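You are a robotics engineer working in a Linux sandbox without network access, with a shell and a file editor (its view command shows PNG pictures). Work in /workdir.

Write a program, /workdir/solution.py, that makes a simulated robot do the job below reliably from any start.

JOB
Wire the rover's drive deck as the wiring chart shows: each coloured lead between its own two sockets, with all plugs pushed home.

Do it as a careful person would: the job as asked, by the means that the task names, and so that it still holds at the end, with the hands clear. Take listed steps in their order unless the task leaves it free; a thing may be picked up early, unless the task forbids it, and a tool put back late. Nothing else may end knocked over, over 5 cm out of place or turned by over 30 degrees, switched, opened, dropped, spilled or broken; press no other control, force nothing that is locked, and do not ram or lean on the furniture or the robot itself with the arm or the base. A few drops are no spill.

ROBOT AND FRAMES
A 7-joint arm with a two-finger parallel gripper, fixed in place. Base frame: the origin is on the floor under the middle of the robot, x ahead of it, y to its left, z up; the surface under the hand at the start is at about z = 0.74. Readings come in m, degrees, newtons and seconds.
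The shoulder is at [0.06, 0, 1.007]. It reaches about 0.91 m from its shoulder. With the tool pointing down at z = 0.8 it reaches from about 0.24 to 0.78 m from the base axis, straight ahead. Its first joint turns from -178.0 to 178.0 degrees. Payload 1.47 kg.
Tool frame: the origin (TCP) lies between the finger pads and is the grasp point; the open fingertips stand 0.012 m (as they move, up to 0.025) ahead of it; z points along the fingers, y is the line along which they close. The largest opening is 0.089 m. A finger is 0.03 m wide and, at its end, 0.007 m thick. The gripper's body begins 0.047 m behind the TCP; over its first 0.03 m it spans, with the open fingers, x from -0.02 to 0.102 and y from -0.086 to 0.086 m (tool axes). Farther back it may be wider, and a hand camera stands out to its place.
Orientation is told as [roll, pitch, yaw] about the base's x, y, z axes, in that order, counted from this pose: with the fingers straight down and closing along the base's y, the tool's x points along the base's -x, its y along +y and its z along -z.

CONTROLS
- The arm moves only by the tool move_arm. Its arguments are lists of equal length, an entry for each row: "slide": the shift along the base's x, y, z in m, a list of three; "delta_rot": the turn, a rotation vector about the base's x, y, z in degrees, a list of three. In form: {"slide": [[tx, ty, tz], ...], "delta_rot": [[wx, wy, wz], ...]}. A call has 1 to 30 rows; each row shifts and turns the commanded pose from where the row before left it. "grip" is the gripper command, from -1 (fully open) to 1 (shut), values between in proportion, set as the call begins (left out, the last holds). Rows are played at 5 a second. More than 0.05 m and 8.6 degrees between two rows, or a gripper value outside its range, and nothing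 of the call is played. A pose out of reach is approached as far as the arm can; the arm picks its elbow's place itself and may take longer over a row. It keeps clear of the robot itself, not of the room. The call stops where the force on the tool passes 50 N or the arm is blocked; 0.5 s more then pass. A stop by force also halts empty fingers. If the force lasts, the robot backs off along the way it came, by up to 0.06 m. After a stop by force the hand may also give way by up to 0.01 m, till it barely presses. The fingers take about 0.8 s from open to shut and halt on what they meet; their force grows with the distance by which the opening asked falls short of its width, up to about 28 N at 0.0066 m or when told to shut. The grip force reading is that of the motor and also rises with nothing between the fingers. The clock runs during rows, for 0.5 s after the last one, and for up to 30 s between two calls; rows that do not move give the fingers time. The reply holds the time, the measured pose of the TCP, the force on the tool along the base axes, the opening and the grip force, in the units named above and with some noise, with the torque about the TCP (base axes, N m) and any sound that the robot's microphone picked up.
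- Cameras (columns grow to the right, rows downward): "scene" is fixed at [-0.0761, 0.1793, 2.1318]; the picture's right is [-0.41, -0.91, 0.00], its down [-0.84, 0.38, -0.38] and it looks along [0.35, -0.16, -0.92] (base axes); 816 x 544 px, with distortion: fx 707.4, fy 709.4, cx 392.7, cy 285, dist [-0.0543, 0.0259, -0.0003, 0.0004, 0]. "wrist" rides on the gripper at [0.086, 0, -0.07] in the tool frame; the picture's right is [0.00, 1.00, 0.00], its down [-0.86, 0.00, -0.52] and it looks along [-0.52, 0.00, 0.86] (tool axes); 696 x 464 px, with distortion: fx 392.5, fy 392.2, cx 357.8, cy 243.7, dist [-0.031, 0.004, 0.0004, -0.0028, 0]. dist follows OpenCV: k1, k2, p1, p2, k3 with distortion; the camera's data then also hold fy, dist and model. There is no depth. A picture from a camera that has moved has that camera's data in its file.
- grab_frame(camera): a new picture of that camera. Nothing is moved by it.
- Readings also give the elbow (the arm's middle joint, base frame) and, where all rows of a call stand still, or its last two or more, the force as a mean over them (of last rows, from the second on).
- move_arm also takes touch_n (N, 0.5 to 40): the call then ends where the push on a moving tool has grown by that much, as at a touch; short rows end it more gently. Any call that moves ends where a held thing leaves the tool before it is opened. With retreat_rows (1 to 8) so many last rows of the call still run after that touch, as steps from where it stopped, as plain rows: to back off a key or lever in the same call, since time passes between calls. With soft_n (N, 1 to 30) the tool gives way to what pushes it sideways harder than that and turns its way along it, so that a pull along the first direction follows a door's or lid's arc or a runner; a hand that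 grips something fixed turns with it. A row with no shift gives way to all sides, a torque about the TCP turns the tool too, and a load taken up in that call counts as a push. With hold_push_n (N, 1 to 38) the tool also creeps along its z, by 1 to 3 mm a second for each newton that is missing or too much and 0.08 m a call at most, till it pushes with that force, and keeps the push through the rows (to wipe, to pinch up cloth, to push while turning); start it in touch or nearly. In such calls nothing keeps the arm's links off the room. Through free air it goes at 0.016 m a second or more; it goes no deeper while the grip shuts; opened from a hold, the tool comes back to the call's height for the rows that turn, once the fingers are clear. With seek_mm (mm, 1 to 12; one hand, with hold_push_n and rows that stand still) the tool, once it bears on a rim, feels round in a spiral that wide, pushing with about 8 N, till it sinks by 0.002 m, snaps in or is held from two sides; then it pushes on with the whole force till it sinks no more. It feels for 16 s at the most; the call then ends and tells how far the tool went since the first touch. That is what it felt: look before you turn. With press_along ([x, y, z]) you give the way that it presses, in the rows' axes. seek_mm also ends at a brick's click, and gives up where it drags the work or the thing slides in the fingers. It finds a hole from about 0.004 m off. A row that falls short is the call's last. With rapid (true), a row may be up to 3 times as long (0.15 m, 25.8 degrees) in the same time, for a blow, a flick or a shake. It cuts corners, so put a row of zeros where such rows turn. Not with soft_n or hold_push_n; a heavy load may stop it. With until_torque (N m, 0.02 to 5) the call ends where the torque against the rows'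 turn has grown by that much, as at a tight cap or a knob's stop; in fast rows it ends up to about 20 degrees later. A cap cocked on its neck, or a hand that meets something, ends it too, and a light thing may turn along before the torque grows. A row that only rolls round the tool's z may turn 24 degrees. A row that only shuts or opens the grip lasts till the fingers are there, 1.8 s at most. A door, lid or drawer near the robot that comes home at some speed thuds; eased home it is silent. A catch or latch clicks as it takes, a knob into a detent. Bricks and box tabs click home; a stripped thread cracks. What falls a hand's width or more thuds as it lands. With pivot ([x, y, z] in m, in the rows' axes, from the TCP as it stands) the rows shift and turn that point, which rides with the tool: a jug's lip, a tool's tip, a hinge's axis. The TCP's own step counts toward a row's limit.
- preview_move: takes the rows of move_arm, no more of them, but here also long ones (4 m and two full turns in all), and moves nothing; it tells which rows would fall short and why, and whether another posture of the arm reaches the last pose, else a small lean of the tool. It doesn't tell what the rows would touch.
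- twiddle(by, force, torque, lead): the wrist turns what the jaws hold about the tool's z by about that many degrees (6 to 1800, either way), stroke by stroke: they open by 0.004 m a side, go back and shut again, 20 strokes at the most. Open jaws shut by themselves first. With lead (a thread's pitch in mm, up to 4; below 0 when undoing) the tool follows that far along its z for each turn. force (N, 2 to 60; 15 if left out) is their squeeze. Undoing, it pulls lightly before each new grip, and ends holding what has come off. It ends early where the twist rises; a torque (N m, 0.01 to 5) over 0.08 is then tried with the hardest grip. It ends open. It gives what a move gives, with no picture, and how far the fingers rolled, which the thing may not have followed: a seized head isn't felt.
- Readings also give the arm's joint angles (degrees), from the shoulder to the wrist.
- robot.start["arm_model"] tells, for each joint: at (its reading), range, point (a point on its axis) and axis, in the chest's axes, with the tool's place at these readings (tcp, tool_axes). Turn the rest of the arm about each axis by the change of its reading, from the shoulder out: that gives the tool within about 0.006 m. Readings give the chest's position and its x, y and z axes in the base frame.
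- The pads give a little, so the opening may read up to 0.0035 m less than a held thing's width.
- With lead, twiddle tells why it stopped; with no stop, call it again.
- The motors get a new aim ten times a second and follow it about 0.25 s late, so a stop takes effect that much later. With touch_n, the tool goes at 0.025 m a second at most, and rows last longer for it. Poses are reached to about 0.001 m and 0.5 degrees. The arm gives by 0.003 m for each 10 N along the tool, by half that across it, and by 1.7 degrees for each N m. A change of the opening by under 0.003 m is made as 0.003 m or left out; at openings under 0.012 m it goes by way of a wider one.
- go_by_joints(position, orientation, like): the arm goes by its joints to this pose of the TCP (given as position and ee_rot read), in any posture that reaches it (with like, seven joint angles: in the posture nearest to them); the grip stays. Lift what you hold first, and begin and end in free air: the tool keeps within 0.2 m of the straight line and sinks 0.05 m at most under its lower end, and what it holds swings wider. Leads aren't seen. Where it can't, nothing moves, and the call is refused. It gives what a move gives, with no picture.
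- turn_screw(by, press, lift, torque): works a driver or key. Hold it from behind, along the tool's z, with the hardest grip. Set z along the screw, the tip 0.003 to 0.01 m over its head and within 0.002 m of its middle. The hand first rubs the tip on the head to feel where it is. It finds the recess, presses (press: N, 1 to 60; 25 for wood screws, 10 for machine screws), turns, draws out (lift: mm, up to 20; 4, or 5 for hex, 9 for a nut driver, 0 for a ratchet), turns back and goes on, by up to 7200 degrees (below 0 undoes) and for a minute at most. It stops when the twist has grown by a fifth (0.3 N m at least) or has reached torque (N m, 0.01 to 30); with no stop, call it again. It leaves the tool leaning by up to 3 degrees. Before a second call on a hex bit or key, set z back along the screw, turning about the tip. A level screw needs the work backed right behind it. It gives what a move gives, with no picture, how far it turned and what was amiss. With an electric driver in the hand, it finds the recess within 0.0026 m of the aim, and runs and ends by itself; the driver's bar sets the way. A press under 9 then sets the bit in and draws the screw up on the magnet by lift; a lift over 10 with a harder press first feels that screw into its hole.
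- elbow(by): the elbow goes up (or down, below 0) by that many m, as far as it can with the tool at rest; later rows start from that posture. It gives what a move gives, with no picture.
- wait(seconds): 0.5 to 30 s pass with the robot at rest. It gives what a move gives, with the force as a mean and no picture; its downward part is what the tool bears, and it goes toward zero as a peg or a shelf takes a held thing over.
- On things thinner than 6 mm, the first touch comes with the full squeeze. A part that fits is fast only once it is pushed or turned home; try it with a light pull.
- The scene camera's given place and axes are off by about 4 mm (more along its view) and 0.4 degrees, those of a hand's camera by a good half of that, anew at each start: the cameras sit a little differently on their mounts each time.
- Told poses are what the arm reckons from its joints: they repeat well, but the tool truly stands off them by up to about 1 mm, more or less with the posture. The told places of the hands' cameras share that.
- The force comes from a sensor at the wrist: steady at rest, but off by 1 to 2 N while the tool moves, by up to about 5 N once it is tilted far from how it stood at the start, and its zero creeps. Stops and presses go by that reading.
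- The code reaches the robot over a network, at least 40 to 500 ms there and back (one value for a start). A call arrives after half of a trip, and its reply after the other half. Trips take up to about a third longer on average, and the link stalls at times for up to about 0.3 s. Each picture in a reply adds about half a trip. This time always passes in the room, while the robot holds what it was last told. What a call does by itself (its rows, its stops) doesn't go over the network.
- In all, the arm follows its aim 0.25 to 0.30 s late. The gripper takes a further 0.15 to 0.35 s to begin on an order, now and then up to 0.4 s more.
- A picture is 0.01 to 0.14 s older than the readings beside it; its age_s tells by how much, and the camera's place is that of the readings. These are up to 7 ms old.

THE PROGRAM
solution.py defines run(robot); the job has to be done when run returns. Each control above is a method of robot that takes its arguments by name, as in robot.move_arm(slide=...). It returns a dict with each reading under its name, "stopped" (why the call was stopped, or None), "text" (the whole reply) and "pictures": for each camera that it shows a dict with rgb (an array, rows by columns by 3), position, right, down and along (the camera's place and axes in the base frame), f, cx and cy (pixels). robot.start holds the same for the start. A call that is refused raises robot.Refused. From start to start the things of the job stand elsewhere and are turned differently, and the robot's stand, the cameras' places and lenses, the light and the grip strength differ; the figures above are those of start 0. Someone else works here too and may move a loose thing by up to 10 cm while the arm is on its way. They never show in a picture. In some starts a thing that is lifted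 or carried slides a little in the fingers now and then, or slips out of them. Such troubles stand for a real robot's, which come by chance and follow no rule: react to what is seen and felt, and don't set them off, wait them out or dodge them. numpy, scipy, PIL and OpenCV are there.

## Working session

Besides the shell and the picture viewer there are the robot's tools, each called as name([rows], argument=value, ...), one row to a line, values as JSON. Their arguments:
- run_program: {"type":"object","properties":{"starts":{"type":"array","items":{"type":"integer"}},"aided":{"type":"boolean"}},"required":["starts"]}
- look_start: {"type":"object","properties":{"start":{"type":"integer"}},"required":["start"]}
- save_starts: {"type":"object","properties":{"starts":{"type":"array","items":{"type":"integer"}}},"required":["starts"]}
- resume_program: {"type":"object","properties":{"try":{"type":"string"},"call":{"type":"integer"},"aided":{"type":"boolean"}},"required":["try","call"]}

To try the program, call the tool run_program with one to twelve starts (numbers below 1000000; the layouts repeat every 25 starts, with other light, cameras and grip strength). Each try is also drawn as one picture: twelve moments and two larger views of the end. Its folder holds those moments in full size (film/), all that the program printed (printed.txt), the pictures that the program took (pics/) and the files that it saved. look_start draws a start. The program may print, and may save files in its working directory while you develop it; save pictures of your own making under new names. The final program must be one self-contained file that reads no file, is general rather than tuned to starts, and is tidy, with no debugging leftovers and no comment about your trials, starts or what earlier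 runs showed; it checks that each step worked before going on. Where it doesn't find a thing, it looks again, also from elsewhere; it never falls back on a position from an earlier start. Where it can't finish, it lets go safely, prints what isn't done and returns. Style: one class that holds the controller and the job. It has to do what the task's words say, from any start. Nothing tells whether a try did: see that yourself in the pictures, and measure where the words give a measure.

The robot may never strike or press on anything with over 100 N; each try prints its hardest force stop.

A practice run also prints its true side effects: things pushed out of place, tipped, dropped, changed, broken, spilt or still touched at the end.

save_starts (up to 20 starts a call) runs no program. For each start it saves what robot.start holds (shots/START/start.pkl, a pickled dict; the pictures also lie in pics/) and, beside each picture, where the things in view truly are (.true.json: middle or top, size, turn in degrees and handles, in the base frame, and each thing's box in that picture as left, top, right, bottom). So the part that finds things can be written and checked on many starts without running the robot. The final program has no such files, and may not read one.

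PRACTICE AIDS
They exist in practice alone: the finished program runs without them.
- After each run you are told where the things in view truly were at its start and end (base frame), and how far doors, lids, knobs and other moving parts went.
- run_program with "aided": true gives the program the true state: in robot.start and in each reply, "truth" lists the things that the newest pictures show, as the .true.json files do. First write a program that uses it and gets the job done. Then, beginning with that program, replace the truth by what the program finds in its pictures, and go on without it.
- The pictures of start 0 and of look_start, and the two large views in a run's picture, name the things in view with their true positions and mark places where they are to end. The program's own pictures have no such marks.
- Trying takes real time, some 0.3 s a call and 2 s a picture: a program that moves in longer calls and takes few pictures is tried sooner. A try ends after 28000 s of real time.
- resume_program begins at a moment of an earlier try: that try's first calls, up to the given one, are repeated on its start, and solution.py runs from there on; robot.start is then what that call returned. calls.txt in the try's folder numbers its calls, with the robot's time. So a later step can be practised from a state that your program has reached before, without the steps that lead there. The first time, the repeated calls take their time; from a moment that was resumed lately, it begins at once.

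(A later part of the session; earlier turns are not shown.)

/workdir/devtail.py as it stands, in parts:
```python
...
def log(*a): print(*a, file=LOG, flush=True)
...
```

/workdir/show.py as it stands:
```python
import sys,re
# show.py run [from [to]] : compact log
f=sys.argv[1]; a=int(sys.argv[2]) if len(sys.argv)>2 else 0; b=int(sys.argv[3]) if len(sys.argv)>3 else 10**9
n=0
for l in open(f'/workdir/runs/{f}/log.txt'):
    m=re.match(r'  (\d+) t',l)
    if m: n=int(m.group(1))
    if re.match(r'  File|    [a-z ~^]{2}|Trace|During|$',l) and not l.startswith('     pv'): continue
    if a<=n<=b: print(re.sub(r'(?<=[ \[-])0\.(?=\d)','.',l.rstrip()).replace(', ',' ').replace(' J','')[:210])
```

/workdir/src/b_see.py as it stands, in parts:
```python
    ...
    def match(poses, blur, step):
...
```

View /workdir/v/a.png

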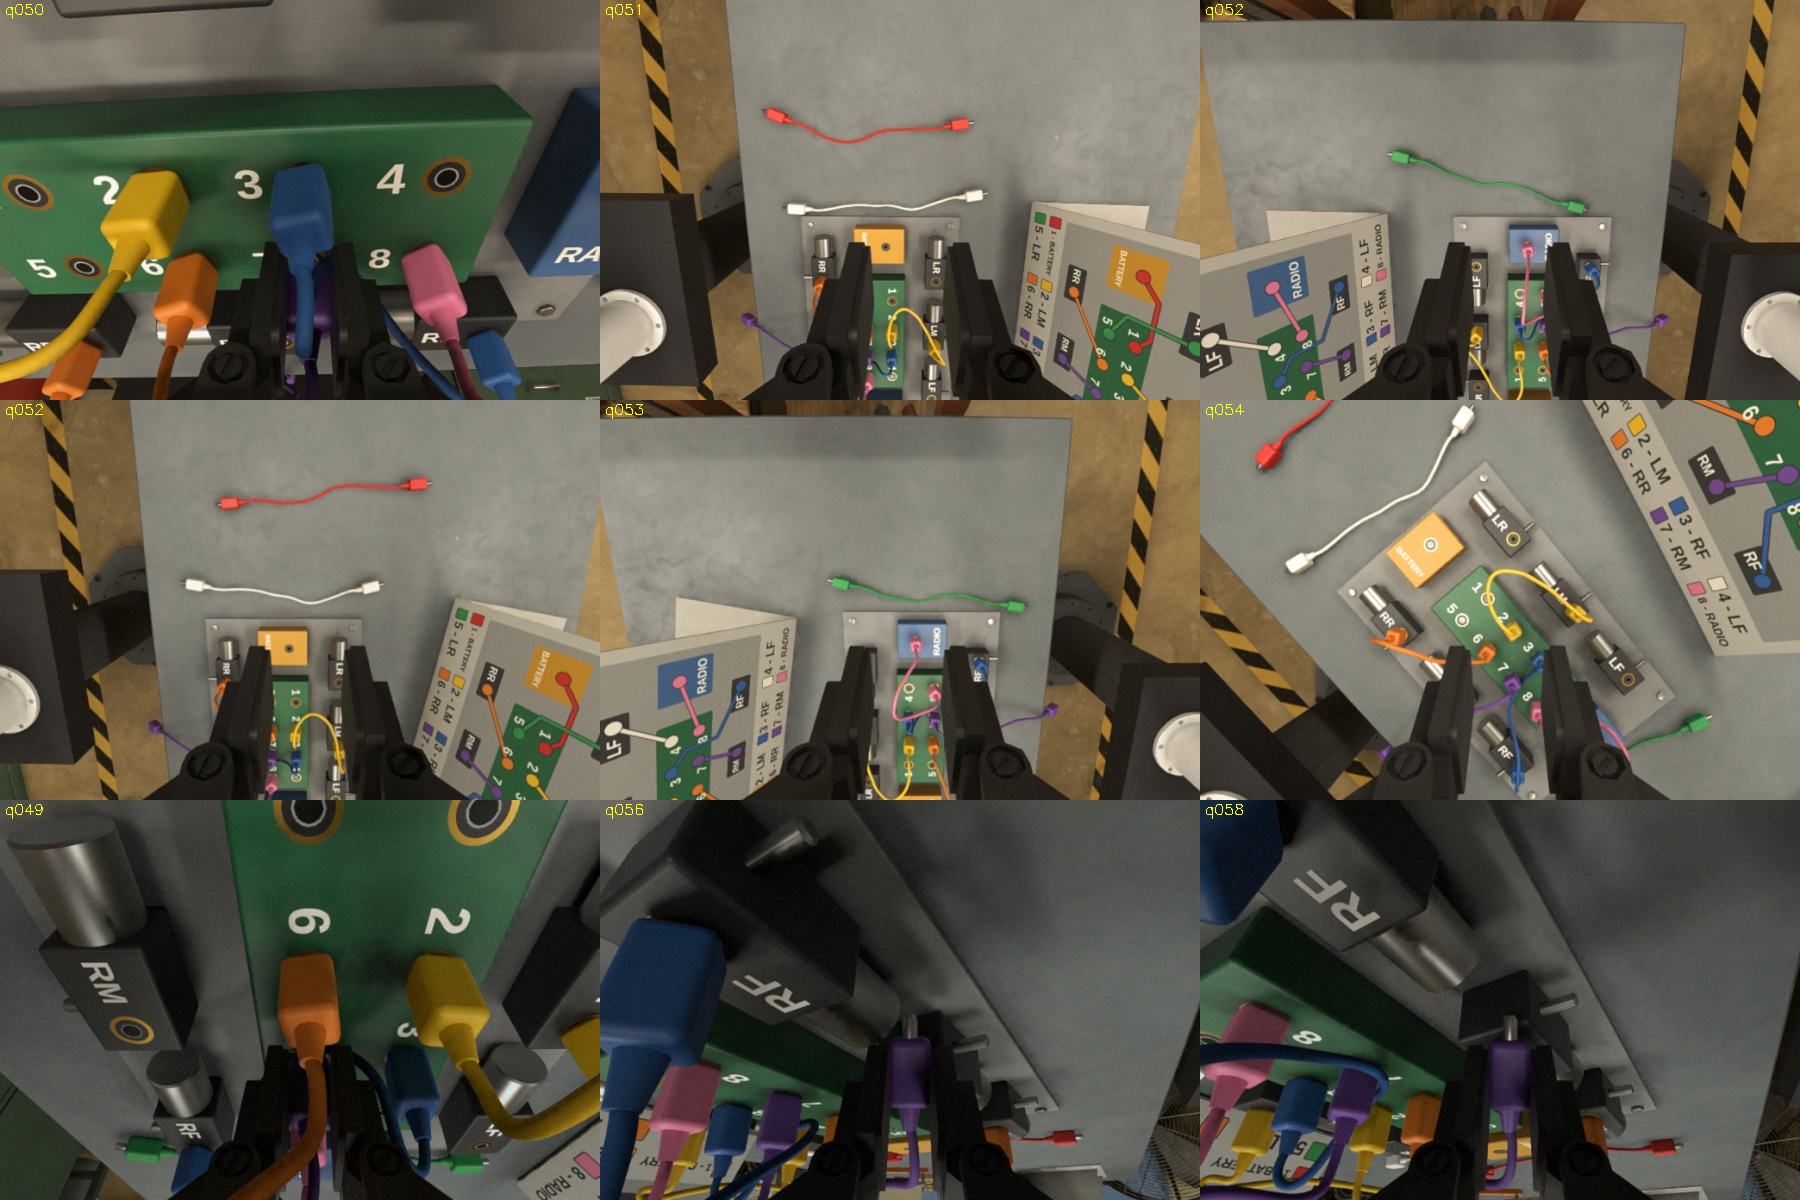

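```bash
cd /workdir && python3 show.py 020_start0 285 368 | cut -c1-190 | grep -v "hold=14\| wa0"; ls shots | head -30; ls shots/0 shots/0/pics 2>/dev/null
```

```text
  285 t508 mo5  [.3681 -.0699 1.0121] [119.6 -11.7] F [.6 .0 -.4] M [-.01 .1 -.01] .0259 .0
wire_end [purple] call 285
take [purple] call 285
  286 t512 go0  [.4347 -.3218 1.1687] [-90.2 18.2] F [.6 .4 -.5] M [-.07 .1 -.02] .0259 .1 [-44 -4 10 92 -14 82 57]
   pic 52
 find_plugs -> [[[.4571 -.2744 .7475 290.7 .0021 .0035]] shot]
  289 t515 mo8 grip=0.4151 [.3405 -.3049 .9101] [-69.0 27.7] F [.4 .4 .2] M [-.03 .08 -.03] .0259 .2
   pic 53
   refit True [.4568 -.2750 .7496 292.5 16.0 5.2] .3s
  292 t518 mo5 grip=0.4151 [.4569 -.2755 .8425] [-67.7 29.9] F [-.4 .4 -.3] M [-.06 -.04 .02] .0259 .1
   pic 54
   refit True [.4566 -.2752 .7500 293.0 18.0 3.3] .3s
  295 t519 mo3 grip=0.4151 [.4554 -.2731 .8035] [-66.8 28.2] F [.6 .1 -.3] M [-.03 .08 -.04] .0259 .1
  296 t521 mo3 touc=8 [.4537 -.2685 .7746] [-66.8 28.2] F [.4 .1 .2] M [-.01 .08 -.03] .0259 .1
  297 t523 mo1 grip=1.0000 [.4535 -.2686 .7746] [-67.1 28.0] F [.3 .2 -.5] M [-.04 .03 -.03] .0158 27.9
  298 t524 mo2  [.4536 -.2676 .8145] [-67.1 28.0] F [.4 .5 -.6] M [-.12 .05 -.05] .0158 27.4
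bring_second [RM 7] call 298
  300 t528 mo16  [.3010 -.0721 .8598] [-119.4 -29.8] F [.4 -.3 -.5] M [.06 .07 .01] .0158 28.2 [-45 -32 6 167 39 58 54]
plug_in [RM] call 300
   pic 55 believed [-4.4  0.  25.9] a44 off-vertical 14
  302 t529 mo2  [.3010 -.0715 .8327] [-119.3 -29.8] F [.3 -.1 -.4] M [.02 .05 .01] .0158 27.8
  303 t530 mo2 touc=6 [.3018 -.0710 .8181] [-119.3 -29.8] F [.4 -.3 -.1] M [.03 .09 .02] .0158 27.2
swivel [14.2 -119.4] call 303
  304 t532 mo7 hold=13 [.3010 -.0748 .8173] [-119.2 -30.5] F [.4 6.7 15.0] M [.4 -.05 .0] .0158 27.9
  305 t534 mo5 hold=13 grip=0.7120 [.3010 -.0751 .8172] [-119.0 -30.5] F [.5 4.8 11.7] M [.33 -.01 .01] .0158 16.9
  306 t536 mo7 hold=13 [.2955 -.0841 .8126] [-119.2 -30.0] F [-1.5 -1.2 8.8] M [.13 .01 .02] .0158 17.8
  307 t538 mo5 hold=10 grip=1.0000 soft=1 [.2953 -.0841 .8125] [-119.2 -30.2] F [.5 -.3 10.1] M [.08 -.04 .02] .0158 28.0
  308 t550 mo3 hold=28 seek=6 soft=1 [.2930 -.0985 .8009] [-119.4 -28.1] F [-.7 -.4 .7] M [-.01 .08 .0] .0158 27.4  the tool went since the first touch: [-.0021 -.0141 -.0115] stopped in row
   peek after seek
   pic 56 believed [-8.1  0.  24. ] a23 off-vertical 5
rock_home [-119.4 9] call 309
  310 t552 mo7 hold=35 soft=1 [.2924 -.0988 .8004] [-119.1 -29.2] F [-1.6 .0 33.0] M [.02 -.21 .08] .0158 27.8
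  312 t556 mo7 hold=28 soft=1 [.2901 -.1017 .8001] [-119.3 -36.2] F [-.7 -.4 28.1] M [-.11 -.24 .04] .0158 28.1
  314 t560 mo7 hold=28 soft=1 [.2943 -.0978 .8001] [-119.2 -23.8] F [-1.3 .1 29.0] M [-.16 -.18 .04] .0158 27.3
  316 t565 mo7 hold=28 soft=1 [.2823 -.1066 .7964] [-119.7 -45.9] F [-.4 -.3 24.8] M [-.1 -.26 .1] .0158 28.1
  318 t570 mo7 hold=28 soft=1 [.2909 -.0969 .7984] [-119.8 -19.5] F [-.2 1.2 29.3] M [.01 -.11 -.02] .0166 27.7
  319 t572 mo4 hold=2 soft=1 [.2881 -.0965 .7994] [-119.7 -19.5] F [1.4 -2.5 2.2] M [.01 .05 -.02] .0166 27.7
  320 t573 mo5  [.2871 -.0947 .8427] [-119.7 -19.3] F [.6 -.1 -.1] M [.02 .12 .02] .0166 27.8
plug_in !! the plug did not go home
wire_end !! the plug did not go home
wire_end [purple] call 320
bring_second [RM 7] call 320
  322 t576 mo7  [.2981 -.0777 .8590] [-119.3 -23.0] F [.1 -.2 -.6] M [.04 .02 -.01] .0166 27.7
plug_in [RM] call 322
   pic 57 believed [-8.1  0.  24. ] a23 off-vertical 0
  324 t577 mo2  [.2976 -.0776 .8316] [-119.3 -23.0] F [.4 -.1 -.2] M [.02 .08 .01] .0166 27.9
  325 t579 mo2 touc=6 [.2982 -.0774 .8174] [-119.3 -23.0] F [.6 .1 -.3] M [-.01 .11 .01] .0166 27.9
  326 t596 mo3 hold=28 seek=6 soft=1 [.2974 -.0776 .8126] [-118.7 -23.6] F [2.4 2.2 7.1] M [.22 -.08 .05] .0158 28.2  the tool went since the first touch: [-.0011 .0006 -.0007]
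   peek after seek
   pic 58 believed [-8.1  0.  24. ] a23 off-vertical 1
feel_tip [.7721] call 327
  328 t598 mo6 hold=24 [.2972 -.0782 .8123] [-118.6 -23.8] F [-2.4 5.1 23.2] M [.3 -.02 .09] .0158 28.0
  332 t602 mo2  [.2956 -.0774 .8221] [-118.7 -23.1] F [.5 -.2 -.3] M [.03 .09 .01] .0158 28.1
feel_tip !! something other than the pin bears on the deck
plug_in !! something other than the pin bears on the deck
wire_end !! something other than the pin bears on the deck
wire_end [purple] call 335
put_back [] call 335
  337 t610 mo16  [.4531 -.2673 .7946] [-67.1 28.0] F [.8 .2 -.1] M [-.02 .11 -.05] .0158 27.9 [-148 -26 124 145 17 1 32]
  338 t612 mo2 touc=5 [.4535 -.2682 .7760] [-67.1 27.9] F [.4 .1 .3] M [.02 .05 -.02] .0158 27.5
  339 t613 mo1 grip=0.4151 [.4535 -.2681 .7760] [-67.2 27.9] F [.3 -.1 .3] M [.02 .07 -.02] .0259 .0
  340 t618 mo4 touc=4 [.4537 -.2683 .8760] [-67.1 27.9] F [.3 .1 -.3] M [-.02 .05 -.02] .0259 .0
  341 t619 mo5  [.4539 -.2685 1.0120] [-67.0 28.1] F [.3 .1 -.3] M [-.04 .04 -.03] .0259 .0
take [purple] call 341
  342 t621 go0  [.4344 -.3209 1.1687] [-90.0 18.0] F [.3 .3 -.1] M [-.05 .06 .0] .0259 .0 [-39 -4 5 92 -15 82 57]
   pic 59
 find_plugs -> [[[.4538 -.2686 .7476 310.0 -.0017 .0036]] shot]
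  345 t625 mo10 grip=0.4151 [.3536 -.3359 .9099] [-50.0 25.0] F [-.1 .1 -.5] M [-.04 -.02 .0] .0259 .1
   pic 60
   refit True [.4528 -.2693 .7529 314.4 30.3 6.2] .3s
  348 t627 mo5 grip=0.4129 [.4551 -.2715 .8474] [-45.8 29.5] F [.4 .1 .0] M [-.01 .06 -.03] .0259 .1
   pic 61
   refit True [.4527 -.2694 .7533 315.8 32.7 4.0] .4s
  351 t629 mo3 grip=0.4151 [.4522 -.2694 .8081] [-44.0 27.7] F [.3 -.1 -.2] M [-.01 .02 -.02] .0259 .2
  352 t632 mo3 touc=8 [.4479 -.2648 .7785] [-44.0 27.1] F [.8 -.1 -.3] M [-.01 .07 -.05] .0259 .0
  353 t633 mo1 grip=1.0000 [.4477 -.2647 .7781] [-44.1 27.1] F [.7 .0 -.2] M [.0 .08 -.05] .0158 27.3
  354 t635 mo2  [.4482 -.2650 .8198] [-44.2 27.2] F [.5 .1 -.3] M [-.03 .05 -.05] .0158 28.0
bring_second [RM 7] call 354
     pv would fall short: row 4 5 6 7 (row 4: joint 6 7 at its end (1 is at the shoulder); short by .006 m and 3.0 degrees; another posture of the arm re
     pv would fall short: row 4 5 6 7 8 9 (row 4: joint 6 7 at its end (1 is at the shoulder); short by .026 m and 14.0 degrees; another posture of the
  358 t641 mo26  [.3045 -.0563 .8623] [105.5 -15.9] F [.2 .0 -.3] M [-.01 .03 .0] .0158 28.6 [99 33 -114 147 -154 -42 40]
plug_in [RM] call 358
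   pic 62 believed [-4.7  0.  26. ] a30 off-vertical 14
  360 t642 mo2  [.3059 -.0584 .8363] [105.5 -15.9] F [.5 .0 -.2] M [.01 .09 -.02] .0158 28.3
  361 t644 mo2 touc=6 [.3050 -.0583 .8209] [105.8 -15.8] F [.1 .0 -.4] M [-.02 .02 .0] .0158 28.0
swivel [14.1 105.5] call 361
  362 t646 mo7 hold=13 [.3047 -.0542 .8141] [105.8 -16.2] F [.6 -2.6 4.7] M [-.12 .07 -.03] .0158 28.5
  363 t648 mo5 hold=13 grip=0.7120 [.3052 -.0541 .8135] [105.6 -16.4] F [-1.2 -2.9 14.9] M [-.31 .04 -.03] .0158 17.7
  364 t650 mo7 hold=13 [.3036 -.0480 .8120] [105.6 -17.0] F [1.1 -8.3 11.9] M [-.45 -.01 -.03] .0158 17.4
  365 t651 mo5 hold=10 grip=1.0000 soft=1 [.3035 -.0485 .8121] [105.5 -16.2] F [.1 -1.4 11.2] M [-.21 -.03 .01] .0158 28.1
  366 t668 mo3 hold=28 seek=6 soft=1 [.3035 -.0506 .8118] [106.6 -13.4] F [-2.0 3.8 9.3] M [.06 .13 -.02] .0158 27.7  the tool went since the first touch: [.0 -.0021 -.0001]
   peek after seek
   pic 63 believed [-6.6  0.  24.6] a18 off-vertical 5
rock_home [105.5 9] call 367
  368 t670 mo7 hold=35 soft=1 [.3030 -.0486 .8061] [106.4 -16.1] F [-.6 2.8 32.7] M [-.44 -.02 -.02] .0158 28.4  heard: snap
0
1
10
11
12
13
14
15
16
17
18
19
2
20
21
22
23
24
3
4
5
6
7
8
9
shots/0:
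pics
start.pkl

shots/0/pics:
000_scene.json
000_scene.png
000_scene.true.json
000_wrist.json
000_wrist.png
000_wrist.true.json
```

```bash
cd /workdir && cat > t_sw.py <<'E'
import re,glob,sys,numpy as np
for f in sorted(sum((glob.glob(f'runs/{r}*/log.txt') for r in sys.argv[1:]),[])):
    L=[l for l in open(f)]
    for i,l in enumerate(L):
        if l.startswith('swivel ['):
            lean,yaw=map(float,re.findall(r'[-\d.]+',l)[:2]); a=np.array([np.cos(np.radians(yaw)),np.sin(np.radians(yaw))])
            def P(s): 
                v=re.findall(r'\[([^\]]*)\]',s); return np.array(v[0].split(),float),np.array(v[2].replace(',',' ').split(),float)
            z0=P(L[i-1])[0][2]; out=[]
            for s in L[i+1:i+26]:
                if s.startswith(('wire_end','plug_in','feel_tip')): out.append(s[:22].strip()); break
                if re.match(r'  \d+ t',s) and 'hold=' in s:
                    p,F=P(s); h=re.search(r'hold=(\d+)',s).group(1)
                    if h in('14','2'): continue
                    out.append(f"{h}{'S' if 'seek' in s else ''}:{(p[2]-z0)*1000+3:.1f}/{F[:2]@a:.0f}"+('*' if 'snap' in s else ''))
            print(f[5:16],f'{lean:.0f}',' '.join(out))
E
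python3 t_sw.py 019 020; grep -h -B1 "heard: snap" runs/020*/log.txt | grep -o "hold=[0-9]* s[a-z]*" | sort | uniq -c; grep -h "heard: snap" runs/020*/log.txt | grep -o "hold=[0-9]* [a-z]*" | sort | uniq -c
```

```text
020_start0/ 14 13:-4.0/-6 13:-4.0/-6 13:-6.0/-7 10:-5.8/-2 28S:-8.2/-0 35:-9.7/2 28:-11.2/-0 28:-8.6/-1 28:-14.9/-0 28:-10.3/2 plug_in !! the plug di
020_start0/ 14 13:2.2/-6 13:2.1/-4 13:-2.5/2 10:-2.6/0 28S:-14.2/1 35:-14.7/1 28:-15.0/1 28:-15.0/1 28:-18.7/0 28:-16.7/-1 plug_in !! the plug di
020_start0/ 14 13:-3.8/-3 13:-4.4/-2 13:-5.9/-8 10:-5.8/-1 28S:-6.1/4 35:-11.8/3* wire_end [red] call 37
020_start0/ 34 13:-3.8/-7 13:-3.9/-8 13:-10.5/-9 10:-10.8/2 28S:-10.3/2 35:-12.9/5 28:-13.4/1 28:-13.5/2* wire_end [green] call
020_start0/ 14 13:-3.7/-6 13:-4.0/-6 13:-5.4/-9 13:-6.5/-8 10:-6.2/-2 28S:-6.6/1 35:-11.8/-1* wire_end [white] call
020_start2/ 14 13:-1.5/-6 13:-1.5/-5 13:-2.0/-6 10:-2.0/-2 28S:-4.0/1 feel_tip [0.7726] call
020_start2/ 14 13:-3.0/-10 13:-4.5/-9 13:-5.8/-9 10:-5.3/-2 28S:-6.9/-1 35:-12.8/-1* wire_end [red] call 31
020_start2/ 14 13:-1.3/-4 13:-1.4/-5 13:-4.6/-7 10:-4.4/-4 28S:-4.4/-6 feel_tip [0.7727] call
020_start2/ 14 13:-3.3/-5 13:-3.3/-5 13:-5.0/-9 13:-5.2/-8 10:-4.6/-3 28S:-4.9/1 feel_tip [0.7727] call
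020_start2/ 24 13:-4.9/-1 13:-5.0/-2 13:-7.4/-8 13:-8.1/-9 10:-8.1/-3 28S:-11.8/-1* wire_end [green] call
020_start5/ 19 13:-4.5/-10 13:-4.6/-10 13:-5.7/-10 10:-5.6/-4 28S:-6.8/-1 35:-12.7/-2* wire_end [purple] call
020_start5/ 29 13:-2.4/-2 13:-2.5/-4 13:-6.0/-6 10:-5.7/-4 28S:-9.8/-0* wire_end [red] call 35
020_start5/ 14 13:-5.0/-8 13:-5.1/-9 13:-6.2/-8 10:-6.0/-2 28S:-6.3/-3 35:-9.4/-0 28:-11.6/2 28:-8.2/1 28:-11.6/-1 28:-7.2/1 plug_in !! the plug di
020_start5/ 14 13:-3.9/-2 13:-3.9/-2 13:-4.3/-11 13:-4.5/-10 10:-4.5/-3 28S:-12.4/-1* wire_end [green] call
020_start5/ 14 13:-7.5/-8 13:-7.5/-8 13:-10.1/-7 10:-10.1/-1 28S:-12.8/1* wire_end [white] call
020_start7/ 14 13:-3.8/-7 13:-3.9/-7 13:-5.2/-10 13:-5.7/-10 10:-5.5/-2 28S:-5.9/2 35:-11.1/0* wire_end [purple] call
020_start7/ 29 13:-3.0/-2 13:-3.0/-2 13:-5.8/-8 13:-6.7/-6 10:-6.5/-1 28S:-10.3/0* wire_end [red] call 35
020_start7/ 14 13:-4.6/-2 13:-4.7/-2 13:-6.8/-8 13:-7.9/-7 10:-8.1/-1 28S:-11.0/0* wire_end [green] call
     39 hold=28 seek
     14 hold=28 soft
     13 hold=35 soft
      3 hold=14 
      1 hold=24 
     39 hold=28 seek
     11 hold=28 soft
     13 hold=35 soft
```

```bash
cd /workdir && python3 - <<'E'
import re,glob,numpy as np
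for f in sorted(glob.glob('runs/020*/log.txt')):
    L=open(f).read().split('\n')
    for i,l in enumerate(L):
        if l.startswith('plug_in ['):
            out=[l.split()[1]]; 
            for s in L[i+1:i+60]:
                if s.startswith(('wire_end','plug_in','check')): break
                if s.startswith('swivel'): out.append('SW')
                if re.match(r'  \d+ t',s) and 'hold=' in s:
                    v=re.findall(r'\[([^\]]*)\]',s); h=re.search(r'hold=(\d+)',s).group(1)
                    if h in('13','10','2') or (h=='14' and 'snap' not in s): continue
                    out.append(f"{h}{'S' if 'seek' in s else ''}:{float(v[0].split()[2])*1000-800:.1f}/{v[1].split()[1]}"+('*' if 'snap' in s else ''))
                if s.startswith('   pic') and 'true' in s: out.append('('+re.search(r'off-vertical ([\d.]+) at',s).group(1)+' '+s.split()[-1][:-1]+')')
            if len([o for o in out if ':' in o])>1: print(f[9:15],' '.join(out))
E
```

```text
start0 [6] (1 0.842) 28S:4.2/-38.8 (8 0.79) 35:2.6/-42.7 28:1.0/-48.2 28:2.3/-35.8*
start0 [8] 28S:10.1/-32.1 35:4.0/-34.1*
start0 [3] (0 0.842) 28S:6.2/-37.0 (7 0.79) 35:4.7/-40.0 28:1.2/-48.2 28:2.4/-36.0*
start0 [7] SW 28S:10.1/-14.1 35:8.6/-16.7 28:7.1/-23.7 28:9.7/-11.0 28:3.4/-32.1 28:8.0/-6.2
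start0 [7] 28S:6.5/-19.8 35:5.5/-21.7 28:4.2/-25.5 28:3.8/-13.2*
start0 [RM] SW 28S:0.9/-28.1 35:0.4/-29.2 28:0.1/-36.2 28:0.1/-23.8 28:-3.6/-45.9 28:-1.6/-19.5
start0 [RM] 28S:12.6/-23.6 24:12.3/-23.8
start0 [RM] SW 28S:11.8/-13.4 35:6.1/-16.1*
start0 [5] (35 0.837) SW 28S:5.2/-14.1 (9 0.79) 35:2.6/-17.0 28:2.1/-23.0 28:2.0/-11.5*
start0 [LR] (0 0.842) 28S:5.4/-37.8 (7 0.79) 35:3.9/-41.2 28:0.9/-47.9 28:2.3/-35.8*
start0 [4] (15 0.841) SW 28S:8.3/-29.2 (1 0.79) 35:3.1/-31.5*
start2 [LM] (1 0.84) 28S:10.5/-30.5 (2 0.791) 35:5.9/-31.2*
start2 [3] (1 0.84) 28S:8.1/-33.4 (3 0.789) 35:5.7/-36.9 28:4.0/-43.2 28:7.6/-31.1 28:5.0/-49.6 28:11.6/-23.9
start2 [7] SW 28S:15.5/-15.3 24:13.4/-15.8 28S:8.7/-16.8*
start2 [RM] SW 28S:8.7/-32.0 35:2.8/-35.5*
start2 [5] (15 0.84) SW 28S:14.0/-13.0 (4 0.791) 24:9.4/-13.4* (4 0.79)
start2 [RR] 28S:11.1/-29.4 35:4.9/-31.7*
start2 [5] (15 0.84) SW 28S:13.7/-14.9 (9 0.791) 24:12.7/-15.5 (8 0.799) 28S:12.8/-15.6 (8 0.79) 35:9.7/-18.5 28:7.3/-25.3 28:10.4/-13.5 28:8.1/-33.9 28:12.1/-8.3
start2 [5] (9 0.84) 28S:11.2/-14.6 (6 0.791) 35:7.8/-16.9 28:5.3/-24.8 28:8.7/-11.0 28:2.7/-30.5 28:7.8/-4.6
start5 [RR] (2 0.844) 28S:2.4/-36.7 (7 0.789) 35:2.2/-37.3 28:1.3/-43.7 14:4.7/-30.8* 28:3.6/-32.9
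start5 [LM] (4 0.841) 28S:5.9/-37.6 (10 0.79) 35:4.6/-40.0 28:0.5/-48.9 28:1.5/-36.4*
start5 [RADIO] 28S:8.8/-34.2 35:7.9/-36.1 28:3.9/-44.7 28:3.2/-32.2*
start5 [3] (0 0.842) 28S:5.1/-35.7 (5 0.79) 35:4.2/-37.8 28:1.5/-44.9 28:2.6/-31.9*
start5 [7] SW 28S:11.0/-10.2 35:5.1/-11.3*
start5 [7] 28S:8.2/-19.3 35:6.7/-22.2 28:3.9/-29.5 28:5.8/-16.5 14:4.0/-25.2* 28:3.4/-27.1
start5 [5] (14 0.842) SW 28S:12.0/-15.7 (1 0.791) 35:8.9/-17.1 28:6.7/-24.9 28:10.1/-12.4 28:6.7/-32.8 28:11.1/-7.2
start5 [5] (0 0.843) 28S:5.1/-25.7 (6 0.788) 35:3.9/-27.8 28:2.4/-33.3 28:6.0/-22.8 28:4.0/-40.5 28:9.5/-16.2
start5 [5] (2 0.843) 28S:4.8/-35.3 (5 0.789) 35:3.2/-38.8 28:1.9/-43.8 28:5.6/-32.8 28:0.9/-49.9 28:7.9/-26.3
start5 [5] (1 0.843) 28S:4.9/-35.8 (7 0.789) 35:3.9/-38.4 28:2.1/-44.5 28:5.8/-33.5 28:1.0/-54.3 28:9.0/-27.6
start5 [LF] (4 0.842) 28S:5.3/-37.9 (11 0.79) 35:3.7/-41.0 28:1.0/-47.4 28:2.4/-33.9*
start7 [6] 28S:10.8/-30.1 35:4.7/-31.0*
start7 [2] (1 0.84) 28S:10.2/-30.1 (3 0.791) 35:3.8/-33.1*
start7 [8] 28S:8.2/-35.2 35:6.5/-38.1 28:2.9/-46.6 28:7.1/-32.5 28:0.3/-52.5 28:4.4/-25.8*
start7 [RADIO] 28S:9.1/-32.4 35:4.4/-34.3*
start7 [RF] (4 0.839) 28S:7.4/-36.6 (7 0.789) 35:6.3/-39.3 28:2.1/-48.3 14:4.5/-34.5* 28:4.1/-35.3
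start7 [7] SW 28S:11.7/-15.0 35:6.5/-17.3*
start7 [7] 28S:11.2/-18.3 35:4.5/-22.3*
start7 [LR] (1 0.841) 28S:7.1/-30.7 (1 0.791) 35:2.5/-30.2*
start7 [LF] (1 0.841) 28S:4.5/-42.2 (8 0.79) 35:3.1/-45.6 28:-0.8/-53.8 28:1.7/-40.4*
```

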